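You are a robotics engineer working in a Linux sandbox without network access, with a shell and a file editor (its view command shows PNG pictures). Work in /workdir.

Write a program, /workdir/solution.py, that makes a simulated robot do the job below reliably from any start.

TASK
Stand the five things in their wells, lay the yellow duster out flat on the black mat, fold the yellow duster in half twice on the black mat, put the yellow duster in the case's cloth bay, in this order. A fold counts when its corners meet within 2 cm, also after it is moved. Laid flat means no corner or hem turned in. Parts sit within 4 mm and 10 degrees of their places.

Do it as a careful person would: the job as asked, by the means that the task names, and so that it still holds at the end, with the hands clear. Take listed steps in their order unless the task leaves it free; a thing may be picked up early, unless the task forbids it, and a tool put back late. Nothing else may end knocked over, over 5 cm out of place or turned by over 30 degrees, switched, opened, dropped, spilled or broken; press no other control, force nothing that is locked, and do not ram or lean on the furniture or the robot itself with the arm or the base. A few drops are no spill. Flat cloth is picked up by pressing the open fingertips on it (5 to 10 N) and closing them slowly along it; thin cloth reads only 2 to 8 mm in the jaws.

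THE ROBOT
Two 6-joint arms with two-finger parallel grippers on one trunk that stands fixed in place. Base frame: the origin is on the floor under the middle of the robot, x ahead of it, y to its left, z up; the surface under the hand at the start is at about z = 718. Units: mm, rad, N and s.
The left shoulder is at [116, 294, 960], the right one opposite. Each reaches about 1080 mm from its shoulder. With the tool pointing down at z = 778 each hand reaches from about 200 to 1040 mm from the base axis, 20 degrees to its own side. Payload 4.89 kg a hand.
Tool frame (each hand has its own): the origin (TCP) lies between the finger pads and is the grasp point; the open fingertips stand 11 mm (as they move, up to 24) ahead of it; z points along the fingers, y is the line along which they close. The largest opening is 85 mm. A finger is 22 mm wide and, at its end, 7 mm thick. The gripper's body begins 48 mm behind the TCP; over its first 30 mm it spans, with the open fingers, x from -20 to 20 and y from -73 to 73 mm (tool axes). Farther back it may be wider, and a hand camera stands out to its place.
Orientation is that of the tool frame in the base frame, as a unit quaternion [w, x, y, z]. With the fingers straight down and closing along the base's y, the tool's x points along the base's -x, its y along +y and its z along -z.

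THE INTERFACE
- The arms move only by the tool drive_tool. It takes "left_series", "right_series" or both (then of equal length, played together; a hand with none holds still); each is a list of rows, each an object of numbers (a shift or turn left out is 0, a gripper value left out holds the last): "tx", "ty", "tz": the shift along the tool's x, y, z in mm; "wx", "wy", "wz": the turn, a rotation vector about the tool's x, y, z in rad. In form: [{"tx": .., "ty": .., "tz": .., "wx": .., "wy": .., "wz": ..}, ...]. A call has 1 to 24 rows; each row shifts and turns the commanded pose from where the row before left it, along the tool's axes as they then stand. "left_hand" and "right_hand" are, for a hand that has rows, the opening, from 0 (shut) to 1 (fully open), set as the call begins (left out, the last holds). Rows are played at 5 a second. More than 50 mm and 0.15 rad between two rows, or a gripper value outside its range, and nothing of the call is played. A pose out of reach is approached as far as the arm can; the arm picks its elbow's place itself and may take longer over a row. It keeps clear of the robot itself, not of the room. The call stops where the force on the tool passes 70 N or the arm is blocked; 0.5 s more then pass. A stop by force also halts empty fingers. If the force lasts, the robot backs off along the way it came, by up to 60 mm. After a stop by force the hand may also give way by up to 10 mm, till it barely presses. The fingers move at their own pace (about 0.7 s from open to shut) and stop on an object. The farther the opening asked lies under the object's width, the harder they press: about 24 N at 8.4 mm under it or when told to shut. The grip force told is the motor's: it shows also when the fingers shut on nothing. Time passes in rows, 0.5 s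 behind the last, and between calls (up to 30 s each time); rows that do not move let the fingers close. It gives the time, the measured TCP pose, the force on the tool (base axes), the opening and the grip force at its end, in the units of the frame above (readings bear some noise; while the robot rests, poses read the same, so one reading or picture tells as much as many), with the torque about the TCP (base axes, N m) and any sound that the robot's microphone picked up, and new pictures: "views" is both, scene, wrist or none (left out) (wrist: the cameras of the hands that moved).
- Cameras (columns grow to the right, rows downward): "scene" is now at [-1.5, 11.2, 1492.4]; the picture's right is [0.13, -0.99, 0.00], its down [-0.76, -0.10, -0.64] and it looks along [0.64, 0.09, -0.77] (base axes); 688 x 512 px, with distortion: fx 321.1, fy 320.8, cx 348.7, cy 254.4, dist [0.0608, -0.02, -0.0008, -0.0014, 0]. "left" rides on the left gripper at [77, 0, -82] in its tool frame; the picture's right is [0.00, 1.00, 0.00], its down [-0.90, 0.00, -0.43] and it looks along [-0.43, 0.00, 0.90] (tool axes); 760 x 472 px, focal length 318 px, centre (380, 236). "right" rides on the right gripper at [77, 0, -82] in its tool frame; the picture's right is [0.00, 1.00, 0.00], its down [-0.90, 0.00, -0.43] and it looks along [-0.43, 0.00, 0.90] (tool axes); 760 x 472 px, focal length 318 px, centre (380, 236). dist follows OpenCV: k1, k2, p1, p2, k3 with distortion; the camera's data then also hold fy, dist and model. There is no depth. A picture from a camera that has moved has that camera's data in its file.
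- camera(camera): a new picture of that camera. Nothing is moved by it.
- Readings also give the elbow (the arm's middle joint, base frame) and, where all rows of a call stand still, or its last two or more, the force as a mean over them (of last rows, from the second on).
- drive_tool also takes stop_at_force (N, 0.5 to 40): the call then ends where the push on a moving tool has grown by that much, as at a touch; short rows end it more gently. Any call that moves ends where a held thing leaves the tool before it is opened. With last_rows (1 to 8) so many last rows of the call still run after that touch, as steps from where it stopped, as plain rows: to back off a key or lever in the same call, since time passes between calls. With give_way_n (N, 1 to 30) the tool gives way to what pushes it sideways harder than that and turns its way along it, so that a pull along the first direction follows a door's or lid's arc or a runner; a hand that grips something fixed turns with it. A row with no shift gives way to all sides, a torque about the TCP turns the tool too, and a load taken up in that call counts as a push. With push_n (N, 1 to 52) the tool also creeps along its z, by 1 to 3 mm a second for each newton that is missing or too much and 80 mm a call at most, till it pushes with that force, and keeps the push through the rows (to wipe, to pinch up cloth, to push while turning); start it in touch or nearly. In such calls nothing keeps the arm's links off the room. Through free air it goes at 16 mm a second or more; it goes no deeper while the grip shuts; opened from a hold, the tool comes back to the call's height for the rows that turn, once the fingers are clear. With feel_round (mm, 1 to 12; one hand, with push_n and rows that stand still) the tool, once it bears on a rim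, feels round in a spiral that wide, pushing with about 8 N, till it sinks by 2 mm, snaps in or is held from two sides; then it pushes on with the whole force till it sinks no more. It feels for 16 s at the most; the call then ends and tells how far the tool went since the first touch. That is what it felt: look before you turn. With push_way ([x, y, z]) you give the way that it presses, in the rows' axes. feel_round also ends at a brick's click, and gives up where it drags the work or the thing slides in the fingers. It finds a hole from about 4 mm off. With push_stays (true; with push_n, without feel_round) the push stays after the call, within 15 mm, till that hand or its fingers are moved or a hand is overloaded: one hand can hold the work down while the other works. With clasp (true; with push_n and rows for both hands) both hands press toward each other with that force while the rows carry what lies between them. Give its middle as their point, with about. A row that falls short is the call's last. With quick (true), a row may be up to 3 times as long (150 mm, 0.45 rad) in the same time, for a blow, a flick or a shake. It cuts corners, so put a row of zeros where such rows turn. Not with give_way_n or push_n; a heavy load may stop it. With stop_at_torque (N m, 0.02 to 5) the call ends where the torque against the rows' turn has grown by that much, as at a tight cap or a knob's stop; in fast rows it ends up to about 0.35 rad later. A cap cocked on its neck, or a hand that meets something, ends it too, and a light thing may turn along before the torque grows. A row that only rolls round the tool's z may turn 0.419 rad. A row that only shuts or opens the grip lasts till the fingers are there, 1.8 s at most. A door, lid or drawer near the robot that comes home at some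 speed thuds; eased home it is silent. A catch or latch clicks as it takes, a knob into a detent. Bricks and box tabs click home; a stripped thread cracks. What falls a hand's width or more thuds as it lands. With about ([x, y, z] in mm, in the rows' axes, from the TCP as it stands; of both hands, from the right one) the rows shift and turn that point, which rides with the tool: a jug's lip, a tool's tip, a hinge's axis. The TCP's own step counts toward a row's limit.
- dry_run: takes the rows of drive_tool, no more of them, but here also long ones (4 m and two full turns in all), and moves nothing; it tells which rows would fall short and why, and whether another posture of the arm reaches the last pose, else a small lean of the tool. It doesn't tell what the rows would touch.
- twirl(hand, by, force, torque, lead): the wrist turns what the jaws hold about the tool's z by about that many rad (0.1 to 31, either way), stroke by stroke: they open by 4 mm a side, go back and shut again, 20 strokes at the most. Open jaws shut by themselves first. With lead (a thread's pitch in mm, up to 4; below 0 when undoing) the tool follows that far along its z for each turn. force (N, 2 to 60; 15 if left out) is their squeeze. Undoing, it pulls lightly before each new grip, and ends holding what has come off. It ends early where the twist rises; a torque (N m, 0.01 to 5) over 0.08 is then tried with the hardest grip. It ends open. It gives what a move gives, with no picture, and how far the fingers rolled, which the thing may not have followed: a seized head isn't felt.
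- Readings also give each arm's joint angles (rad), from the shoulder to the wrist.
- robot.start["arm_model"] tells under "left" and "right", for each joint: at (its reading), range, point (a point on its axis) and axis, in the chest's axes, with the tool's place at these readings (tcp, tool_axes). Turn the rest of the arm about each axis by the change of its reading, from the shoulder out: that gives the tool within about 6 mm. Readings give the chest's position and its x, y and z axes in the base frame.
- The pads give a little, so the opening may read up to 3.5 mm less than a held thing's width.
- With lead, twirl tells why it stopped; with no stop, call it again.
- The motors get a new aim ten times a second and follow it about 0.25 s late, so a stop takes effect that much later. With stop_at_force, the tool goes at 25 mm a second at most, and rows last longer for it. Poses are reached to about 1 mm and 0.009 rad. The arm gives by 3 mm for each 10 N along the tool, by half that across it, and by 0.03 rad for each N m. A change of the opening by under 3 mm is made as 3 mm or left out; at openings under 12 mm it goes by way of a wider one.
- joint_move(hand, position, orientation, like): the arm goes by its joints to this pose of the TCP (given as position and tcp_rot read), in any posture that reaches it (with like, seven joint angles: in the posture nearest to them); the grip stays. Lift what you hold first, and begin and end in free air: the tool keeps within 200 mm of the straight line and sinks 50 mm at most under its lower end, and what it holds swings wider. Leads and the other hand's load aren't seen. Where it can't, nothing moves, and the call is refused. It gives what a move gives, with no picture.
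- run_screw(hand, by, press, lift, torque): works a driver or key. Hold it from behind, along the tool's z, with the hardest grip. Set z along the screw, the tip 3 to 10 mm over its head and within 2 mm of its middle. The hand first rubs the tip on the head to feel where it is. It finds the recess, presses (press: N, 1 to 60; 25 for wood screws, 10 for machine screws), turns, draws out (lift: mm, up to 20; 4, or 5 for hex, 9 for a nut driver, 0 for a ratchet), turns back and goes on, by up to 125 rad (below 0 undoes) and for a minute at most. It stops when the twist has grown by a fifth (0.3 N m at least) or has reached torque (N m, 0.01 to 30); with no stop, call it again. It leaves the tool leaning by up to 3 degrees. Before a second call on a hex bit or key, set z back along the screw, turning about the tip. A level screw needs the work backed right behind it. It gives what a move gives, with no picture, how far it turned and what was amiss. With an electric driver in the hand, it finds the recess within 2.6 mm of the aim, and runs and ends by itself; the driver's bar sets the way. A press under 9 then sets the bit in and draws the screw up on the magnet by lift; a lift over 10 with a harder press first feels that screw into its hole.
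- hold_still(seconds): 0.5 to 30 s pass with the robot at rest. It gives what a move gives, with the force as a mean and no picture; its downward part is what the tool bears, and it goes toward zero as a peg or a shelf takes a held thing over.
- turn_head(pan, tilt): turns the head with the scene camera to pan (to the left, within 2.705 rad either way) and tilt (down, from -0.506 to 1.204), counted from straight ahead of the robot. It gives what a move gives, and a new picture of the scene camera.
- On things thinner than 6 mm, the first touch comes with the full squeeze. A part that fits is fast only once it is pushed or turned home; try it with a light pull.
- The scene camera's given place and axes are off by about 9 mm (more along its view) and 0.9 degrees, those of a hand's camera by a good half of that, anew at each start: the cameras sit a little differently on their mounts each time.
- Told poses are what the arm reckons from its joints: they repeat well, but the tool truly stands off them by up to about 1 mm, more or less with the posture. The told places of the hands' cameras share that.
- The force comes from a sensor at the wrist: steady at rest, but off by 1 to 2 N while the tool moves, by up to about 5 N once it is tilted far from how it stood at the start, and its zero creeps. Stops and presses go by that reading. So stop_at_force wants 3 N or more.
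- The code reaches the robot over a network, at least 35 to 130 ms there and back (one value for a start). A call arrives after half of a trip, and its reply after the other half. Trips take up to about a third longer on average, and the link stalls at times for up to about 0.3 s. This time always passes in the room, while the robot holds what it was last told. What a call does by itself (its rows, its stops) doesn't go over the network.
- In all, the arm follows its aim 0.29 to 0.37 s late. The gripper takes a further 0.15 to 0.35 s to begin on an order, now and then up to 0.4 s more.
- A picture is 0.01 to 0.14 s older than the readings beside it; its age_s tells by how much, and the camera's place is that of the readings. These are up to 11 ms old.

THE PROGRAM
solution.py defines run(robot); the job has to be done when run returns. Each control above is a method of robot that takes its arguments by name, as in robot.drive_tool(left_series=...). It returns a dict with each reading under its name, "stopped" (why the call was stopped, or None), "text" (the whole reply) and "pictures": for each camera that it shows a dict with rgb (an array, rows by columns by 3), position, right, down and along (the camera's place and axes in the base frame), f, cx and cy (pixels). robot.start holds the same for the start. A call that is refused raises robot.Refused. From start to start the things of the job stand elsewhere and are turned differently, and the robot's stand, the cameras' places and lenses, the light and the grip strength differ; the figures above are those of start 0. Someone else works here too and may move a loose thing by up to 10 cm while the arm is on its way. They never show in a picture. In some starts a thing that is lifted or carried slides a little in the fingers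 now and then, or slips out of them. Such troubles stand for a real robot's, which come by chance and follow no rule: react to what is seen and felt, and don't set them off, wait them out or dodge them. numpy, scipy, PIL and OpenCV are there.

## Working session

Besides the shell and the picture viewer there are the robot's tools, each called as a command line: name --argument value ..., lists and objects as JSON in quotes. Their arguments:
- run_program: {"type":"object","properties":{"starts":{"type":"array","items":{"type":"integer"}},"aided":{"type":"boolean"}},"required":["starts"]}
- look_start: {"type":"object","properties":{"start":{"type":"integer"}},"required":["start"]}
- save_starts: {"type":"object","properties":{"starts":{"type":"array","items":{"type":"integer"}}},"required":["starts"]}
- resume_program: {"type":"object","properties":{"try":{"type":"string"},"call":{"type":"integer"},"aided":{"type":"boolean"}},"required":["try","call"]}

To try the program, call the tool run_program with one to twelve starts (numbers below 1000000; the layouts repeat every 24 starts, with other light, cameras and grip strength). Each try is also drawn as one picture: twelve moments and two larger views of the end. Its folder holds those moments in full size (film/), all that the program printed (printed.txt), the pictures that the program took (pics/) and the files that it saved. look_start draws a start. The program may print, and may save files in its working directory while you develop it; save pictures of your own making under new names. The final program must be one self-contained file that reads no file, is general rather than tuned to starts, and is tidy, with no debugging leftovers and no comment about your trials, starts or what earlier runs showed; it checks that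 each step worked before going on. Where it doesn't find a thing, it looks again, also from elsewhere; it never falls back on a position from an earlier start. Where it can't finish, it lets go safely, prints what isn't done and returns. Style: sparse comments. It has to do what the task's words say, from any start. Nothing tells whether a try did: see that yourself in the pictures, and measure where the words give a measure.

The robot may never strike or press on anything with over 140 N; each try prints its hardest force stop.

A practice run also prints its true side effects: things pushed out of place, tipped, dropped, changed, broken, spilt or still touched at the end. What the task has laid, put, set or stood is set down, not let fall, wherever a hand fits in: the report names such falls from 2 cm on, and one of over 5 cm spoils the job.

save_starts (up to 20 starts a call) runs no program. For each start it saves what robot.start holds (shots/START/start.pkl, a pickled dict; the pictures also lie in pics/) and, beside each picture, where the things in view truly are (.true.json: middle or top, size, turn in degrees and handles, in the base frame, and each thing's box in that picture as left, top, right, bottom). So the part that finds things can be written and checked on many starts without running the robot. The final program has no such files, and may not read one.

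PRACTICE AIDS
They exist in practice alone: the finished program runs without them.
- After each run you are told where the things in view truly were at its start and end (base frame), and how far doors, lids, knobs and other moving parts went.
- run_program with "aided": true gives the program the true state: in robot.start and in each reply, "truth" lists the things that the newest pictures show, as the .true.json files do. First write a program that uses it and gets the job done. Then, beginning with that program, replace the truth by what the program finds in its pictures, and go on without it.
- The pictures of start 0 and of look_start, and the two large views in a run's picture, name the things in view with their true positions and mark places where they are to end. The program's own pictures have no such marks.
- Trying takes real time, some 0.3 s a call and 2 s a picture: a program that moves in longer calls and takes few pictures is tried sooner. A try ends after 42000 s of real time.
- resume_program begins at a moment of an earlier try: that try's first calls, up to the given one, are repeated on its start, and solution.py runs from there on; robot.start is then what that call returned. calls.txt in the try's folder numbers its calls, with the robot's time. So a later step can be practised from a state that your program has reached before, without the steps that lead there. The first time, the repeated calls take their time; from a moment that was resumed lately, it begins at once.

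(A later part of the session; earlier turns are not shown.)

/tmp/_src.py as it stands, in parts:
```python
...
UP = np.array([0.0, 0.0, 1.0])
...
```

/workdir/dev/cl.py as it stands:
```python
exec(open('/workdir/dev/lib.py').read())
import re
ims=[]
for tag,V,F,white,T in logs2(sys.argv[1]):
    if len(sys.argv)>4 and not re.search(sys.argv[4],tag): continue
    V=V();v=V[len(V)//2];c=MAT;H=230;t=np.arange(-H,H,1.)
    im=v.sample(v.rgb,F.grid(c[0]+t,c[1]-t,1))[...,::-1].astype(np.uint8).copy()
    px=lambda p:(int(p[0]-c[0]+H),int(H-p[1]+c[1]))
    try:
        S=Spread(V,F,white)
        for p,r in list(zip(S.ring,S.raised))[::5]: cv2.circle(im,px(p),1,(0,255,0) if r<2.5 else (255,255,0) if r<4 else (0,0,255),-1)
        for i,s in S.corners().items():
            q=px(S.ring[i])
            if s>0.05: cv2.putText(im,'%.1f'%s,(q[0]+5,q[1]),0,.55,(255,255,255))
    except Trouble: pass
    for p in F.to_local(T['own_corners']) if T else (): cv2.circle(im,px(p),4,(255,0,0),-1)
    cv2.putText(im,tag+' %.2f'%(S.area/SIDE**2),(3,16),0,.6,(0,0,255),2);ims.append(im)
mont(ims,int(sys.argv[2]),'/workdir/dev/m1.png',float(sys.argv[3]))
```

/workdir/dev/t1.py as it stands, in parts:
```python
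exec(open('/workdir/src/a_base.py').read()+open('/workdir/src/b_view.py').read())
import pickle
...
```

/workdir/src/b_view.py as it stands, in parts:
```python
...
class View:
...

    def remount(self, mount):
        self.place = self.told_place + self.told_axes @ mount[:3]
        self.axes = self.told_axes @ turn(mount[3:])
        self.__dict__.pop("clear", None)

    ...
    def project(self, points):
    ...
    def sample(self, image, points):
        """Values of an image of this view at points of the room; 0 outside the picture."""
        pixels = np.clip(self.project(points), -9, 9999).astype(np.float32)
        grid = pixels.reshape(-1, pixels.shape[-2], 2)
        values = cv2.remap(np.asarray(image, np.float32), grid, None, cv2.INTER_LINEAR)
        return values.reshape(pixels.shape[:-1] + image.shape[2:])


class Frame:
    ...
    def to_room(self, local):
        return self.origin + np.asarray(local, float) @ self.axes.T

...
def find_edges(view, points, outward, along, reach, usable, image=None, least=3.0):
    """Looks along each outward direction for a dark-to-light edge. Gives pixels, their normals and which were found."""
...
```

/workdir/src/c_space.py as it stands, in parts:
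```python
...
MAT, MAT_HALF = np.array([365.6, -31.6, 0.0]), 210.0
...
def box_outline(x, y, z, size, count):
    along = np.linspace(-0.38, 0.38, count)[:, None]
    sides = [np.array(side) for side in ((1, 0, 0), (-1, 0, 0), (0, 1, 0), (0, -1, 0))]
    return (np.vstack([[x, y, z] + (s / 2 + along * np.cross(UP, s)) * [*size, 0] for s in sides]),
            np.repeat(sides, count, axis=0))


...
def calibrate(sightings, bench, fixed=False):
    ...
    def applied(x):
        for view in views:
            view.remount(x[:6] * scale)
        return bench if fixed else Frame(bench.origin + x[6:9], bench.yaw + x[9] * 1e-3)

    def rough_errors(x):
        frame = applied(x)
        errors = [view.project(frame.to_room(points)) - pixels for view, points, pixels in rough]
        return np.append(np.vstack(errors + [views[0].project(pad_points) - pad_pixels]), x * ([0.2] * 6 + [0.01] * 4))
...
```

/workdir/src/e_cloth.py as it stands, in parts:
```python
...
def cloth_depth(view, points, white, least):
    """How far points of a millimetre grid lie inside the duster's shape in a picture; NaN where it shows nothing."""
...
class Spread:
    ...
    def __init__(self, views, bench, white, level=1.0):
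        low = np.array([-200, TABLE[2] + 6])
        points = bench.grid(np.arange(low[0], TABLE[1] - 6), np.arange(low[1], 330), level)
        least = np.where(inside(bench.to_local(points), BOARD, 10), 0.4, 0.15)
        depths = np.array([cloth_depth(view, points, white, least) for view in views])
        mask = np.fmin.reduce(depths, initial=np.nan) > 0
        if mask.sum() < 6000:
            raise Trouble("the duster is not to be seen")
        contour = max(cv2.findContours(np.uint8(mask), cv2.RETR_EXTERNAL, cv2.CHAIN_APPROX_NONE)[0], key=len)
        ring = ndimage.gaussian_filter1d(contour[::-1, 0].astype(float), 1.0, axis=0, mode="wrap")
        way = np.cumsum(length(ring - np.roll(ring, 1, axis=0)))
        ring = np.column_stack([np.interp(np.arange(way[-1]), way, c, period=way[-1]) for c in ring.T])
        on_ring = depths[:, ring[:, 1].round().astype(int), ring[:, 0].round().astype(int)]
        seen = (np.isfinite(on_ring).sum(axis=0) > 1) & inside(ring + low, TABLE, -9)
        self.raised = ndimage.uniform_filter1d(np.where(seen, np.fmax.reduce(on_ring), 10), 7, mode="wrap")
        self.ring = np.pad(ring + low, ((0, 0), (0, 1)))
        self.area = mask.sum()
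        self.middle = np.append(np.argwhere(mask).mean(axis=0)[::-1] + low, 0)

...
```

run_program --starts '[0,1,2,3,16,22]' --aided true

```text
start 0: the program ran to its end; ended at 334 s after 134 calls; force stops 0; side effects: none; picture: runs/024_start0/film.png
truly, at the start (base frame, mm): brass slide middle [732.0, 296.0, 760.0], turned -53.0 degrees; fret paste tin middle [839.0, 545.0, 750.0], turned -25.0 degrees; pocket tuner middle [684.0, 355.0, 753.0], turned -10.0 degrees; gloss cleaner bottle middle [836.0, 437.0, 772.0], turned -57.0 degrees; string oil bottle middle [755.0, 453.0, 764.0], turned 154.0 degrees; yellow duster middle [658.0, 19.0, 735.0], its own corners [[586.0, -24.0, 719.0], [665.0, 39.0, 719.0], [799.0, 54.0, 719.0], [643.0, -82.0, 719.0]], 31% lying open; case's cloth bay top [895.0, 266.0, 735.0], turned -131.0 degrees
truly, at the end (base frame, mm): brass slide middle [732.0, 296.0, 760.0], turned -53.0 degrees; fret paste tin middle [839.0, 545.0, 750.0], turned -25.0 degrees; pocket tuner middle [684.0, 355.0, 753.0], turned -10.0 degrees; gloss cleaner bottle middle [836.0, 437.0, 772.0], turned -57.0 degrees; string oil bottle middle [755.0, 453.0, 764.0], turned 154.0 degrees; yellow duster middle [631.0, 18.0, 719.0], its own corners [[649.0, -203.0, 719.0], [410.0, 4.0, 721.0], [612.0, 236.0, 720.0], [846.0, 30.0, 719.0]], 99% lying open; black mat top [631.0, 11.0, 718.0], turned 49.0 degrees; case's cloth bay top [895.0, 266.0, 735.0], turned -131.0 degrees; care case job board middle [897.0, 357.0, 724.0], turned -131.0 degrees; care case middle [941.0, 319.0, 746.0], turned -131.0 degrees
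olution.py", line 1549, in run
    w.flatten()
    ~~~~~~~~~^^
  File "solution.py", line 1499, in flatten
    raise Trouble("the duster won't lie flat")
<run_path>.Trouble: the duster won't lie flat

start 1: the program ran to its end; ended at 329 s after 138 calls; force stops 0; side effects: none; picture: runs/024_start1/film.png
truly, at the start (base frame, mm): brass slide middle [921.0, 581.0, 752.0], turned 139.0 degrees; fret paste tin middle [671.0, 387.0, 749.0], turned -62.0 degrees; pocket tuner middle [992.0, 571.0, 757.0], turned -122.0 degrees; gloss cleaner bottle middle [768.0, 341.0, 777.0], turned -168.0 degrees; string oil bottle middle [937.0, 476.0, 768.0], turned 126.0 degrees; yellow duster middle [596.0, 69.0, 739.0], its own corners [[538.0, 1.0, 723.0], [576.0, 108.0, 725.0], [702.0, 145.0, 723.0], [600.0, -1.0, 723.0]], 30% lying open; black mat top [602.0, 47.0, 722.0], turned 39.0 degrees; case's cloth bay top [908.0, 249.0, 739.0], turned -141.0 degrees; coiled lead middle [841.0, -261.0, 1282.0], turned -141.0 degrees; coiled lead middle [833.0, -395.0, 1132.0], turned -51.0 degrees
truly, at the end (base frame, mm): fret paste tin middle [671.0, 387.0, 749.0], turned -62.0 degrees; gloss cleaner bottle middle [768.0, 341.0, 777.0], turned -168.0 degrees; yellow duster middle [652.0, 18.0, 734.0], its own corners [[518.0, 120.0, 723.0], [690.0, -96.0, 723.0], [688.0, 31.0, 723.0], [703.0, 55.0, 754.0]], 31% lying open; black mat top [602.0, 47.0, 722.0], turned 39.0 degrees; coiled lead middle [833.0, -395.0, 1132.0], turned -51.0 degrees
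olution.py", line 1549, in run
    w.flatten()
    ~~~~~~~~~^^
  File "solution.py", line 1499, in flatten
    raise Trouble("the duster won't lie flat")
<run_path>.Trouble: the duster won't lie flat

start 2: the program ran to its end; ended at 365 s after 140 calls; force stops 0; side effects: none; picture: runs/024_start2/film.png
truly, at the start (base frame, mm): brass slide middle [949.0, 495.0, 759.0], turned -7.0 degrees; fret paste tin middle [803.0, 415.0, 745.0], turned 176.0 degrees; pocket tuner middle [753.0, 314.0, 752.0], turned 135.0 degrees; gloss cleaner bottle middle [906.0, 399.0, 772.0], turned 31.0 degrees; string oil bottle middle [697.0, 288.0, 763.0], turned 66.0 degrees; yellow duster middle [620.0, -84.0, 737.0], its own corners [[546.0, -145.0, 718.0], [625.0, -89.0, 720.0], [736.0, -47.0, 718.0], [612.0, -183.0, 718.0]], 30% lying open; black mat top [598.0, -58.0, 717.0], turned 41.0 degrees; case's cloth bay top [894.0, 159.0, 734.0], turned -139.0 degrees; coiled lead middle [852.0, -488.0, 1127.0], turned -49.0 degrees; coiled lead middle [853.0, -354.0, 1277.0], turned -139.0 degrees
truly, at the end (base frame, mm): pocket tuner middle [753.0, 314.0, 752.0], turned 135.0 degrees; string oil bottle middle [697.0, 288.0, 763.0], turned 66.0 degrees; yellow duster middle [601.0, -39.0, 725.0], its own corners [[550.0, -184.0, 721.0], [427.0, -102.0, 718.0], [570.0, -65.0, 718.0], [761.0, 32.0, 718.0]], 52% lying open; black mat top [598.0, -58.0, 717.0], turned 41.0 degrees; case's cloth bay top [894.0, 159.0, 734.0], turned -139.0 degrees; care case job board middle [908.0, 249.0, 723.0], turned -139.0 degrees; care case middle [946.0, 205.0, 745.0], turned -139.0 degrees; coiled lead middle [852.0, -488.0, 1127.0], turned -49.0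 degrees
truly, parts that move: cassette winder crank turns from 0 (shut) to 360 (open) degrees: -0 at the start, -0 to -0 on the way, -0 at the end
olution.py", line 1549, in run
    w.flatten()
    ~~~~~~~~~^^
  File "solution.py", line 1499, in flatten
    raise Trouble("the duster won't lie flat")
<run_path>.Trouble: the duster won't lie flat

start 3: the program ran to its end; ended at 347 s after 136 calls; force stops 0; side effects: none; picture: runs/024_start3/film.png
truly, at the start (base frame, mm): brass slide middle [689.0, 355.0, 770.0], turned -118.0 degrees; fret paste tin middle [970.0, 596.0, 760.0], turned -28.0 degrees; pocket tuner middle [846.0, 573.0, 751.0], turned 56.0 degrees; gloss cleaner bottle middle [758.0, 390.0, 783.0], turned 141.0 degrees; string oil bottle middle [879.0, 515.0, 774.0], turned 148.0 degrees; yellow duster middle [682.0, 50.0, 745.0], its own corners [[615.0, 13.0, 729.0], [692.0, 54.0, 730.0], [806.0, 79.0, 729.0], [676.0, -57.0, 729.0]], 32% lying open; black mat top [655.0, 33.0, 728.0], turned 47.0 degrees; case's cloth bay top [926.0, 280.0, 745.0], turned -133.0 degrees
truly, at the end (base frame, mm): brass slide middle [689.0, 355.0, 770.0], turned -118.0 degrees; gloss cleaner bottle middle [758.0, 390.0, 783.0], turned 141.0 degrees; yellow duster middle [676.0, 82.0, 742.0], its own corners [[611.0, 72.0, 732.0], [700.0, -4.0, 729.0], [661.0, -25.0, 729.0], [561.0, 38.0, 729.0]], 27% lying open; black mat top [655.0, 33.0, 728.0], turned 47.0 degrees; case's cloth bay top [926.0, 280.0, 745.0], turned -133.0 degrees; care case job board middle [931.0, 370.0, 734.0], turned -133.0 degrees; care case middle [974.0, 331.0, 756.0], turned -133.0 degrees
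truly, parts that move: cassette winder crank turns from 0 (shut) to 360 (open) degrees: -0 at the start, -0 to -0 on the way, -0 at the end
olution.py", line 1549, in run
    w.flatten()
    ~~~~~~~~~^^
  File "solution.py", line 1499, in flatten
    raise Trouble("the duster won't lie flat")
<run_path>.Trouble: the duster won't lie flat

start 16: the program ran to its end; ended at 388 s after 151 calls; force stops 0; side effects: none; picture: runs/024_start16/film.png
truly, at the start (base frame, mm): brass slide middle [789.0, 414.0, 750.0], turned -124.0 degrees; fret paste tin middle [735.0, 351.0, 745.0], turned -43.0 degrees; pocket tuner middle [912.0, 479.0, 743.0], turned 135.0 degrees; gloss cleaner bottle middle [708.0, 253.0, 774.0], turned -57.0 degrees; string oil bottle middle [719.0, 167.0, 766.0], turned 33.0 degrees; yellow duster middle [589.0, -147.0, 737.0], its own corners [[527.0, -193.0, 721.0], [599.0, -130.0, 721.0], [705.0, -99.0, 721.0], [565.0, -218.0, 722.0]], 28% lying open; black mat top [605.0, -132.0, 720.0], turned 48.0 degrees; case's cloth bay top [875.0, 115.0, 737.0], turned -132.0 degrees
truly, at the end (base frame, mm): brass slide middle [789.0, 414.0, 750.0], turned -124.0 degrees; fret paste tin middle [735.0, 351.0, 745.0], turned -43.0 degrees; pocket tuner middle [912.0, 479.0, 743.0], turned 135.0 degrees; gloss cleaner bottle middle [708.0, 253.0, 774.0], turned -57.0 degrees; string oil bottle middle [719.0, 167.0, 766.0], turned 33.0 degrees; yellow duster middle [564.0, -111.0, 728.0], its own corners [[551.0, -47.0, 729.0], [726.0, -216.0, 721.0], [527.0, -74.0, 721.0], [401.0, 25.0, 722.0]], 57% lying open; black mat top [605.0, -132.0, 720.0], turned 48.0 degrees; case's cloth bay top [875.0, 115.0, 737.0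], turned -132.0 degrees; plectrum middle [668.0, 741.0, 760.0], turned -94.0 degrees; pick dish middle [680.0, 752.0, 765.0], turned 48.0 degrees; plectrum middle [686.0, 767.0, 760.0], turned -94.0 degrees
truly, parts that move: cassette winder crank turns from 0 (shut) to 360 (open) degrees: -0 at the start, -0 to -0 on the way, -0 at the end
olution.py", line 1549, in run
    w.flatten()
    ~~~~~~~~~^^
  File "solution.py", line 1499, in flatten
    raise Trouble("the duster won't lie flat")
<run_path>.Trouble: the duster won't lie flat

start 22: the program ran to its end; ended at 342 s after 137 calls; force stops 0; side effects: none; picture: runs/024_start22/film.png
truly, at the start (base frame, mm): brass slide middle [817.0, 674.0, 752.0], turned 73.0 degrees; fret paste tin middle [695.0, 428.0, 754.0], turned 113.0 degrees; pocket tuner middle [922.0, 660.0, 757.0], turned 13.0 degrees; gloss cleaner bottle middle [778.0, 503.0, 777.0], turned 126.0 degrees; string oil bottle middle [822.0, 705.0, 736.0], turned 55.0 degrees; yellow duster middle [580.0, 124.0, 741.0], its own corners [[522.0, 68.0, 723.0], [581.0, 135.0, 725.0], [696.0, 190.0, 723.0], [562.0, 54.0, 723.0]], 29% lying open; black mat top [595.0, 128.0, 722.0], turned 45.0 degrees; case's cloth bay top [876.0, 363.0, 739.0], turned -135.0 degrees; coiled lead middle [874.0, -285.0, 1132.0], turned -45.0 degrees; coiled lead middle [867.0, -151.0, 1282.0], turned -135.0 degrees
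truly, at the end (base frame, mm): fret paste tin middle [695.0, 428.0, 754.0], turned 113.0 degrees; gloss cleaner bottle middle [778.0, 503.0, 777.0], turned 126.0 degrees; yellow duster middle [592.0, 138.0, 724.0], its own corners [[368.0, 143.0, 723.0], [594.0, 351.0, 729.0], [808.0, 136.0, 723.0], [585.0, -80.0, 723.0]], 97% lying open; black mat top [595.0, 128.0, 722.0], turned 45.0 degrees; case's cloth bay top [876.0, 363.0, 739.0], turned -135.0 degrees; care case job board middle [884.0, 453.0, 728.0], turned -135.0 degrees; care case middle [925.0, 412.0, 750.0], turned -135.0 degrees
olution.py", line 1549, in run
    w.flatten()
    ~~~~~~~~~^^
  File "solution.py", line 1499, in flatten
    raise Trouble("the duster won't lie flat")
<run_path>.Trouble: the duster won't lie flat
```

```bash
cd /workdir && cat runs/024_*/trace.txt | grep -v "cloth 1\|carry True" | cut -c1-170; python dev/cl.py '024_*' 5 0.56 ':[2-9]'
```

```text
32 t61/81 pinch True [('l', [36, 50, 26], 3.5)]
47 t94/175 cloth 2 area 0.507 stray 66.3 [239, 360, 138, 340] ([[34, -108, 3], [52, -253, 4], [-87, -139, 1], [-21, 158, 3]], 0.53, 29)
52 t109/213 pinch True [('l', [-69, -122, 27], 2.7), ('r', [-16, 128, 26], 2.0)]
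66 t144/301 cloth 3 area 0.723 stray 15.5 [152, 318, 304, 344] ([[133, 54, 1], [-5, -230, 5], [-91, -138, 1], [-146, 168, 1]], 0.73, 21)
71 t162/353 pinch True [('l', [-84, 144, 26], 2.3), ('r', [100, 55, 26], 2.7)]
86 t200/429 cloth 4 area 0.981 stray 10.3 [318, 314, 306, 306] ([[158, 157, 1], [162, -152, 4], [-151, -154, 1], [-145, 162, 1]], 0.98, 16)
91 t219/473 pinch True [('l', [-138, -121, 26], 2.3), ('r', [-135, 130, 26], 2.7)]
105 t254/533 cloth 5 area 0.993 stray 7.1 [313, 318, 308, 313] ([[134, 175, 1], [152, -142, 4], [-154, -159, 2], [-170, 149, 1]], 0.99, 14)
110 t267/553 pinch True [('l', [-129, 143, 26], 2.3), ('r', [101, 160, 26], 2.3)]
125 t304/615 cloth 6 area 0.984 stray 9.8 [318, 309, 312, 307] ([[157, 150, 2], [159, -152, 3], [-156, -153, 1], [-145, 161, 1]], 0.97, 16)
130 t319/639    STOP row 1 (right hand): the held thing left the tool; the comma [0.7, 0.0, 3.8] [0.5, -0.4, 0.2] [-0.9, -0.1, 2.9]
130 t320/639 pinch True [('l', [-143, -118, 26], 2.3), ('r', [-138, 138, 27], 2.3)]
134 t334/679 end
33 t64/99 pinch True [('l', [-76, -61, 26], 2.8)]
48 t98/195 cloth 2 area 0.431 stray 49.3 [304, 117, 372, 167] ([[201, -26, 0], [-2, -130, 3], [-98, 5, 0], [132, 54, 0]], 0.46, 28)
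53 t111/237 pinch True [('l', [-70, 47, 27], 8.0), ('r', [99, 38, 28], 5.6)]
68 t148/334 cloth 3 area 0.443 stray 43.6 [295, 130, 274, 191] ([[234, 97, 0], [79, -35, 3], [-60, 106, 1], [160, 166, 4]], 0.48, 35)
73 t160/367 pinch True [('l', [-4, 145, 26], 3.2), ('r', [147, 148, 29], 3.6)]
88 t197/460 cloth 4 area 0.445 stray 43.7 [219, 227, 153, 318] ([[-111, 162, 0], [54, 46, 3], [-87, -78, 0], [-154, 90, 3]], 0.47, 43)
93 t208/476 pinch True [('l', [-112, 127, 25], 2.4)]
108 t242/536 cloth 5 area 0.366 stray 30.0 [335, 166, 362, 46] ([[-149, 30, 0], [98, -1, 1], [251, 35, -7], [139, 24, 18]], 0.42, 25)
113 t258/568 pinch True [('l', [-124, 12, 27], 2.8), ('r', [59, 19, 27], 3.6)]
128 t296/651 cloth 6 area 0.350 stray 55.0 [388, 137, 304, 121] ([[-127, 165, 0], [99, -3, 0], [203, 21, 5], [99, 88, 11]], 0.38, 32)
133 t311/678 pinch True [('l', [102, 34, 26], 2.8)]
138 t329/740 end
33 t59/73 pinch True [('l', [-9, 79, 27], 2.0)]
48 t89/169 cloth 2 area 0.370 stray 39.3 [126, 347, 175, 226] ([[34, -164, 2], [10, -187, 4], [-40, -20, 3], [40, 59, 2]], 0.4, 35)
55 t114/205 pinch True [('r', [-2, -150, 28], 2.4)]
71 t154/292 cloth 3 area 0.450 stray 26.6 [249, 171, 338, 163] ([[-46, -24, 2], [-52, -53, 5], [183, -47, 2], [187, 3, 3]], 0.47, 30)
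78 t190/353 pinch True [('r', [148, -37, 27], 2.8)]
94 t230/427 cloth 4 area 0.246 stray 24.2 [112, 219, 100, 274] ([[-22, 1, 2], [10, -18, 2], [21, -160, 2], [40, -146, 9]], 0.28, 51)
101 t252/463 pinch True [('r', [-59, 84, 27], 4.3)]
117 t292/540 cloth 5 area 0.437 stray 32.5 [235, 222, 383, 105] ([[-93, -23, 2], [-44, -17, 2], [175, 66, 2], [140, -82, 2]], 0.46, 46)
124 t314/563 pinch True [('r', [105, -71, 26], 2.4)]
140 t353/625 cloth 6 area 0.549 stray 45.0 [208, 273, 154, 401] ([[15, 64, 29], [-79, 232, 4], [99, 16, 2], [3, -169, 2]], 0.57, 35)
146 t371/650 pinch True [('r', [-58, 200, 26], 2.8)]
151 t388/705 end
33 t65/94 pinch True [('l', [36, 102, 26], 3.0)]
48 t96/182 cloth 2 area 0.456 stray 42.5 [175, 422, 160, 237] ([[46, -148, 3], [41, -243, 5], [-19, -79, 2], [23, 157, 2]], 0.48, 34)
53 t133/250 pinch True [('l', [19, 127, 27], 2.2)]
68 t165/331 cloth 3 area 0.370 stray 37.2 [157, 384, 90, 277] ([[60, -114, 2], [120, -223, 15], [-60, -147, 2], [-23, 156, 2]], 0.39, 35)
74 t183/367 pinch True [('l', [-42, -124, 29], 3.3), ('r', [-16, 115, 27], 1.9)]
89 t222/453 cloth 4 area 0.361 stray 43.9 [161, 378, 100, 264] ([[-43, -108, 2], [1, -171, 2], [-157, -133, 2], [-127, 164, 2]], 0.38, 33)
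95 t241/490 pinch True [('l', [-142, -80, 29], 3.3), ('r', [-133, 117, 27], 2.2)]
109 t276/566 cloth 5 area 0.311 stray 15.9 [150, 269, 101, 310] ([[-43, -133, 2], [-5, -185, 2], [-61, -134, 2], [-128, 145, 14]], 0.34, 38)
115 t299/609 pinch True [('r', [-126, -145, 29], 3.7)]
130 t336/675 cloth 6 area 0.381 stray 24.2 [141, 305, 165, 218] ([[38, 29, 3], [5, -43, 2], [-28, -56, 2], [-89, 83, 2]], 0.4, 32)
135 t349/698 pinch True [('l', [-47, 35, 27], 2.2)]
140 t365/753 end
33 t64/83 pinch True [('l', [-14, 72, 26], 2.3)]
48 t95/182 cloth 2 area 0.465 stray 58.9 [58, 362, 263, 330] ([[40, -161, 0], [39, -184, 5], [-169, 49, 0], [80, 92, 8]], 0.48, 30)
53 t112/208 pinch True [('l', [-139, 37, 25], 2.3)]
68 t146/283 cloth 3 area 0.365 stray 35.9 [341, 161, 366, 57] ([[257, -14, -17], [103, 52, 0], [-155, 24, 0], [151, 3, 0]], 0.42, 19)
73 t159/317 pinch True [('l', [-134, 11, 26], 2.3), ('r', [93, 34, 27], 2.1)]
88 t198/400 cloth 4 area 0.518 stray 42.0 [321, 252, 129, 292] ([[139, -11, 2], [32, -99, 3], [-129, 152, 0], [134, 65, 0]], 0.53, 27)
94 t220/433 pinch True [('l', [21, -65, 25], 2.3), ('r', [-109, 95, 25], 2.3)]
108 t257/500 cloth 5 area 0.870 stray 16.3 [311, 284, 303, 276] ([[149, -177, 0], [-154, -162, 5], [-119, 137, 5], [151, 78, 3]], 0.89, 26)
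113 t271/522 pinch True [('l', [-94, 97, 25], 2.3), ('r', [117, 95, 25], 2.3)]
128 t308/598 cloth 6 area 0.949 stray 7.9 [321, 299, 298, 306] ([[166, -119, 0], [-147, -121, 2], [-137, 187, 0], [157, 184, 0]], 0.95, 16)
133 t328/632 pinch True [('l', [-134, -87, 25], 2.3), ('r', [-130, 109, 25], 3.9)]
137 t342/672 end
32 t58/69 pinch True [('l', [26, 54, 26], 2.4)]
47 t90/172 cloth 2 area 0.557 stray 26.1 [271, 267, 179, 318] ([[-6, -78, 3], [72, -236, 1], [-145, -110, 1], [-20, 163, 2]], 0.58, 33)
52 t104/196 pinch True [('l', [-117, -87, 26], 2.4), ('r', [-20, 128, 26], 2.4)]
66 t139/267 cloth 3 area 0.972 stray 11.0 [315, 314, 301, 309] ([[152, 152, 1], [151, -162, 2], [-159, -158, 3], [-160, 143, 1]], 0.98, 17)
71 t155/296 pinch True [('l', [-143, -144, 26], 2.4), ('r', [-141, 68, 26], 2.4)]
85 t189/364 cloth 4 area 0.964 stray 11.6 [312, 314, 301, 306] ([[153, 190, 1], [152, -124, 2], [-155, -122, 3], [-162, 182, 1]], 0.98, 17)
90 t209/402 pinch True [('l', [-140, -85, 26], 2.4), ('r', [-139, 78, 26], 2.4)]
104 t244/463 cloth 5 area 0.924 stray 39.7 [310, 318, 291, 297] ([[154, 192, 1], [150, -120, 2], [-153, -116, 3], [-78, 111, 1]], 0.93, 18)
110 t282/515 pinch True [('l', [118, -104, 26], 2.4)]
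125 t316/576 cloth 6 area 0.410 stray 52.8 [364, 173, 332, 84] ([[150, -31, 1], [-161, -24, 1], [48, 13, 1], [244, -6, -13]], 0.46, 31)
131 t331/603 pinch True [('l', [1, -21, 28], 2.8)]
136 t347/672 end
```

View /workdir/dev/m1.png

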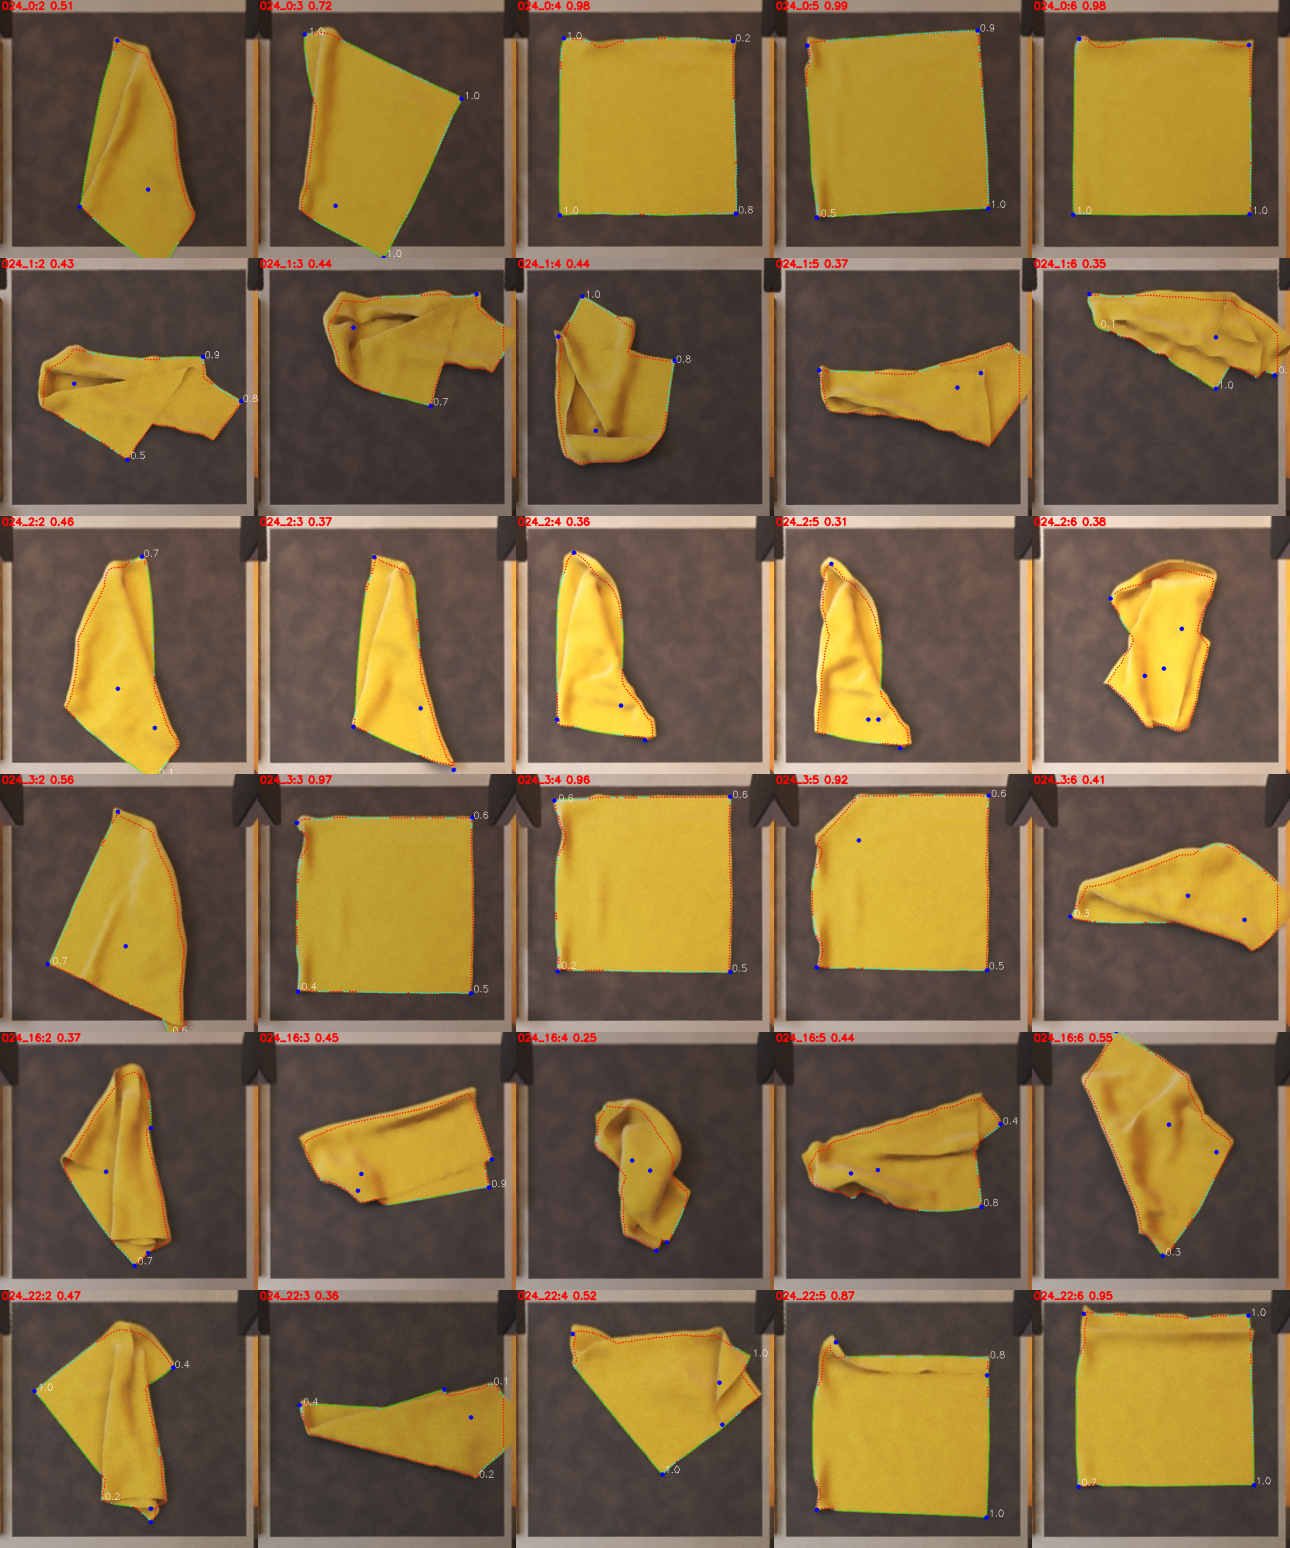

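```bash
cd /workdir
cat >> src/c_space.py <<'E'


def settle_on_mat(view, mount, bench):
    """Corrects the small error of one picture's pose by the mat's border."""
    marks, outward = box_outline(*MAT, [2 * MAT_HALF] * 2, 30)
    marks, outward = bench.to_room(marks), outward @ bench.axes.T

    def errors(x):
        view.remount(mount + x * [1, 1, 1, 3e-3, 3e-3, 3e-3])
        return np.append(np.sum((view.project(marks) - pixels) * normals, axis=1)[found], x * 0.5)

    x, clear = np.zeros(6), view.clear
    for reach in (5, 2):
        pixels, normals, found = find_edges(view, marks, outward, np.cross(UP, outward), reach, clear, least=10)
        x = optimize.least_squares(errors, x, loss="soft_l1", f_scale=0.5).x
        errors(x)
E
python - <<'E'
s=open('src/e_cloth.py').read()
s=s.replace('''        depths = np.array([cloth_depth(view, points, white, least) for view in views])
''','''        for view in views:
            settle_on_mat(view, bench)
        depths = np.array([cloth_depth(view, points, white, least) for view in views])
        shades = [ndimage.gaussian_gradient_magnitude(np.log(view.sample(view.smooth[..., 1], points) + 10), 2.0)
                  for view in views]
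        self.low, self.relief = low, 100 * np.sum(shades, axis=0, where=depths > 6) / np.sum(depths > 6, axis=0).clip(1)
''')
open('src/e_cloth.py','w').write(s)
s=open('src/c_space.py').read()
s=s.replace("def settle_on_mat(view, mount, bench)","def settle_on_mat(view, bench)").replace("x, clear = np.zeros(6), view.clear","x, clear, mount = np.zeros(6), view.clear, view.mount")
open('src/c_space.py','w').write(s)
s=open('src/b_view.py').read()
s=s.replace('''    def remount(self, mount):
''','''    def remount(self, mount):
        self.mount = mount
''')
open('src/b_view.py','w').write(s)
s=open('dev/cl.py').read()
s=s.replace("        for p,r in list","        if os.environ.get('REL'): im=cv2.applyColorMap(np.uint8(np.clip(ndimage.map_coordinates(S.relief,np.meshgrid(c[1]-t-S.low[1],c[0]+t-S.low[0],indexing='ij'),order=0)*255/1.5,0,255)),cv2.COLORMAP_INFERNO)\n        for p,r in list").replace("r<2.5","r<2").replace("r<4","r<3")
open('dev/cl.py','w').write(s)
E
REL=1 python dev/cl.py '024_*' 5 0.56 '_(0|1|2|3|22):[1-3]'
```

```text
(no output)
```

View /workdir/dev/m1.png

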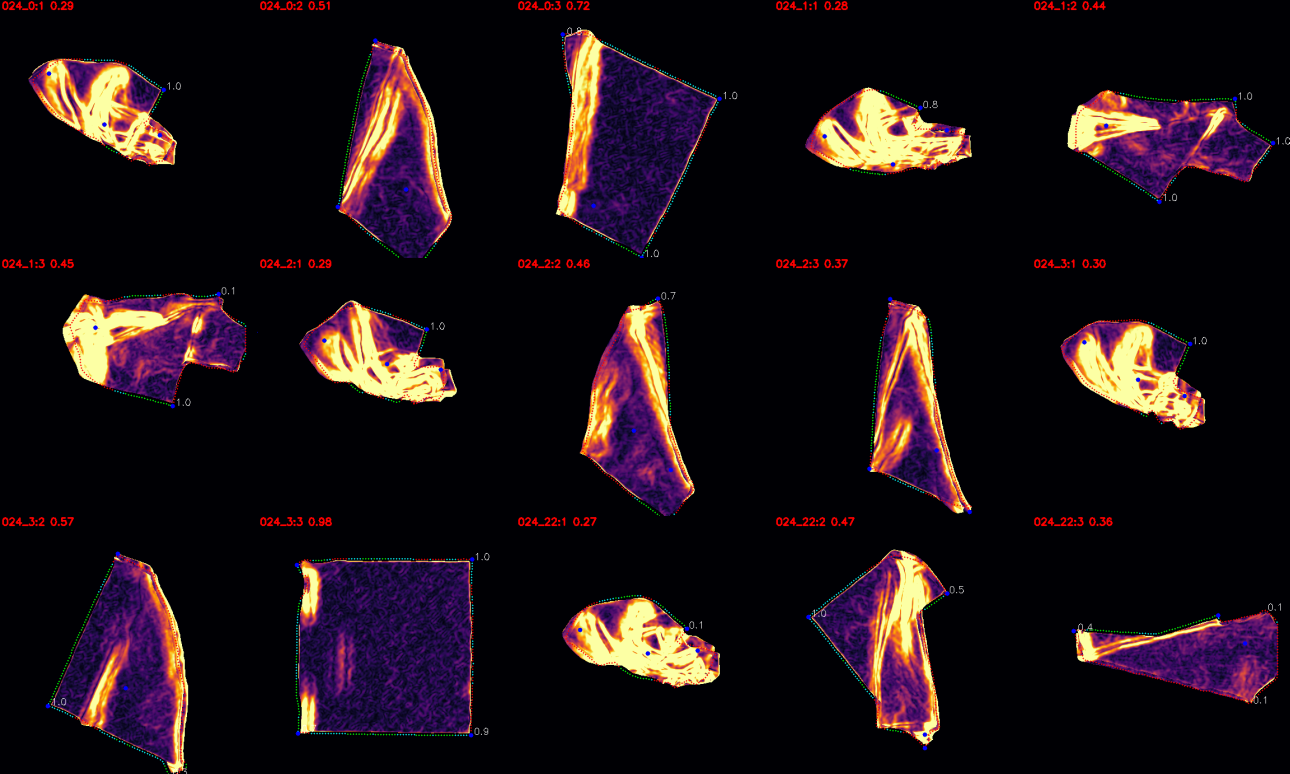

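```bash
cd /workdir && ls -la . src dev && wc -l src/*
```

```text
.:
total 124
drwxr-xr-x  9 agent agent  4096 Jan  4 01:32 .
drwxr-xr-x 22 root  root   4096 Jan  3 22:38 ..
drwxr-xr-x  2 agent agent  4096 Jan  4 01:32 __pycache__
drwxr-xr-x  2 agent agent  4096 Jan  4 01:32 dev
drwxr-xr-x  2 agent agent  4096 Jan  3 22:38 pics
drwxr-xr-x 50 agent agent  4096 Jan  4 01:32 runs
drwxr-xr-x 50 agent agent  4096 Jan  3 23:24 shots
-rw-r--r--  1 agent agent 81153 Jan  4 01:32 solution.py
drwxr-xr-x  2 agent agent  4096 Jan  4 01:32 src
drwxr-xr-x  3 agent agent  4096 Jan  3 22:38 start0

dev:
total 4240
drwxr-xr-x 2 agent agent    4096 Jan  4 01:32 .
drwxr-xr-x 9 agent agent    4096 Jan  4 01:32 ..
-rwxr-xr-x 1 agent agent     199 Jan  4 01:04 b.sh
-rw-r--r-- 1 agent agent    1165 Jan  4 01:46 cl.py
-rw-r--r-- 1 agent agent    3290 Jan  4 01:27 lib.py
-rw-r--r-- 1 agent agent  537089 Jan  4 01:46 m1.png
-rw-r--r-- 1 agent agent 3714445 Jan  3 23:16 m2.png
-rw-r--r-- 1 agent agent     795 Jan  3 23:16 mont.py
-rw-r--r-- 1 agent agent    1515 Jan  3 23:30 t1.py
-rw-r--r-- 1 agent agent    1604 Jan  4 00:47 t10.py
-rw-r--r-- 1 agent agent     861 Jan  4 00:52 t11.py
-rw-r--r-- 1 agent agent     991 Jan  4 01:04 t12.py
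-rw-r--r-- 1 agent agent    1029 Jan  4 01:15 t13.py
-rw-r--r-- 1 agent agent     819 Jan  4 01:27 t14.py
-rw-r--r-- 1 agent agent     450 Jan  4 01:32 t15.py
-rw-r--r-- 1 agent agent     523 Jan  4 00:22 t2.py
-rw-r--r-- 1 agent agent     412 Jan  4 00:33 t3.py
-rw-r--r-- 1 agent agent     352 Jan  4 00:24 t4.py
-rw-r--r-- 1 agent agent     747 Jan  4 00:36 t5.py
-rw-r--r-- 1 agent agent     648 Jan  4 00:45 t6.py
-rw-r--r-- 1 agent agent    1225 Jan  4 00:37 t7.py
-rw-r--r-- 1 agent agent     741 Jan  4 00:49 t8.py
-rw-r--r-- 1 agent agent     531 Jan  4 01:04 t9.py

src:
total 156
drwxr-xr-x 2 agent agent  4096 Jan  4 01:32 .
drwxr-xr-x 9 agent agent  4096 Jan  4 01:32 ..
-rw-r--r-- 1 agent agent  7421 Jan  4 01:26 a_base.py
-rw-r--r-- 1 agent agent  5490 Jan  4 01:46 b_view.py
-rw-r--r-- 1 agent agent 12413 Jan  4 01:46 c_space.py
-rw-r--r-- 1 agent agent 16649 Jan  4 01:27 d_things.py
-rw-r--r-- 1 agent agent  6631 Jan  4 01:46 e_cloth.py
-rw-r--r-- 1 agent agent  7690 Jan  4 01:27 f_job.py
-rw-r--r-- 1 agent agent 16618 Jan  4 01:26 g_pack.py
-rw-r--r-- 1 agent agent  5941 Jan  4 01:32 h_fold.py
-rw-r--r-- 1 agent agent   807 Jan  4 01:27 x_c1.py
-rw-r--r-- 1 agent agent   219 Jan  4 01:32 x_c2.py
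-rw-r--r-- 1 agent agent  2595 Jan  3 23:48 x_common.py
-rw-r--r-- 1 agent agent  1668 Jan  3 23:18 x_exp1.py
-rw-r--r-- 1 agent agent  1510 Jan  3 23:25 x_exp2.py
-rw-r--r-- 1 agent agent   799 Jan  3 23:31 x_exp3.py
-rw-r--r-- 1 agent agent  1041 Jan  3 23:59 x_exp4.py
-rw-r--r-- 1 agent agent  1331 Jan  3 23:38 x_exp5.py
-rw-r--r-- 1 agent agent  1443 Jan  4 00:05 x_exp6.py
-rw-r--r-- 1 agent agent   797 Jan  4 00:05 x_exp7.py
-rw-r--r-- 1 agent agent   794 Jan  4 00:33 x_exp8.py
-rw-r--r-- 1 agent agent   196 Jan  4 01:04 x_pack.py
-rw-r--r-- 1 agent agent  3161 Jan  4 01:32 x_trace.py
  191 src/a_base.py
  111 src/b_view.py
  249 src/c_space.py
  309 src/d_things.py
  112 src/e_cloth.py
  141 src/f_job.py
  303 src/g_pack.py
  105 src/h_fold.py
   18 src/x_c1.py
    7 src/x_c2.py
   47 src/x_common.py
   30 src/x_exp1.py
   28 src/x_exp2.py
   14 src/x_exp3.py
   21 src/x_exp4.py
   24 src/x_exp5.py
   25 src/x_exp6.py
   16 src/x_exp7.py
   17 src/x_exp8.py
    5 src/x_pack.py
   45 src/x_trace.py
 1818 total
```

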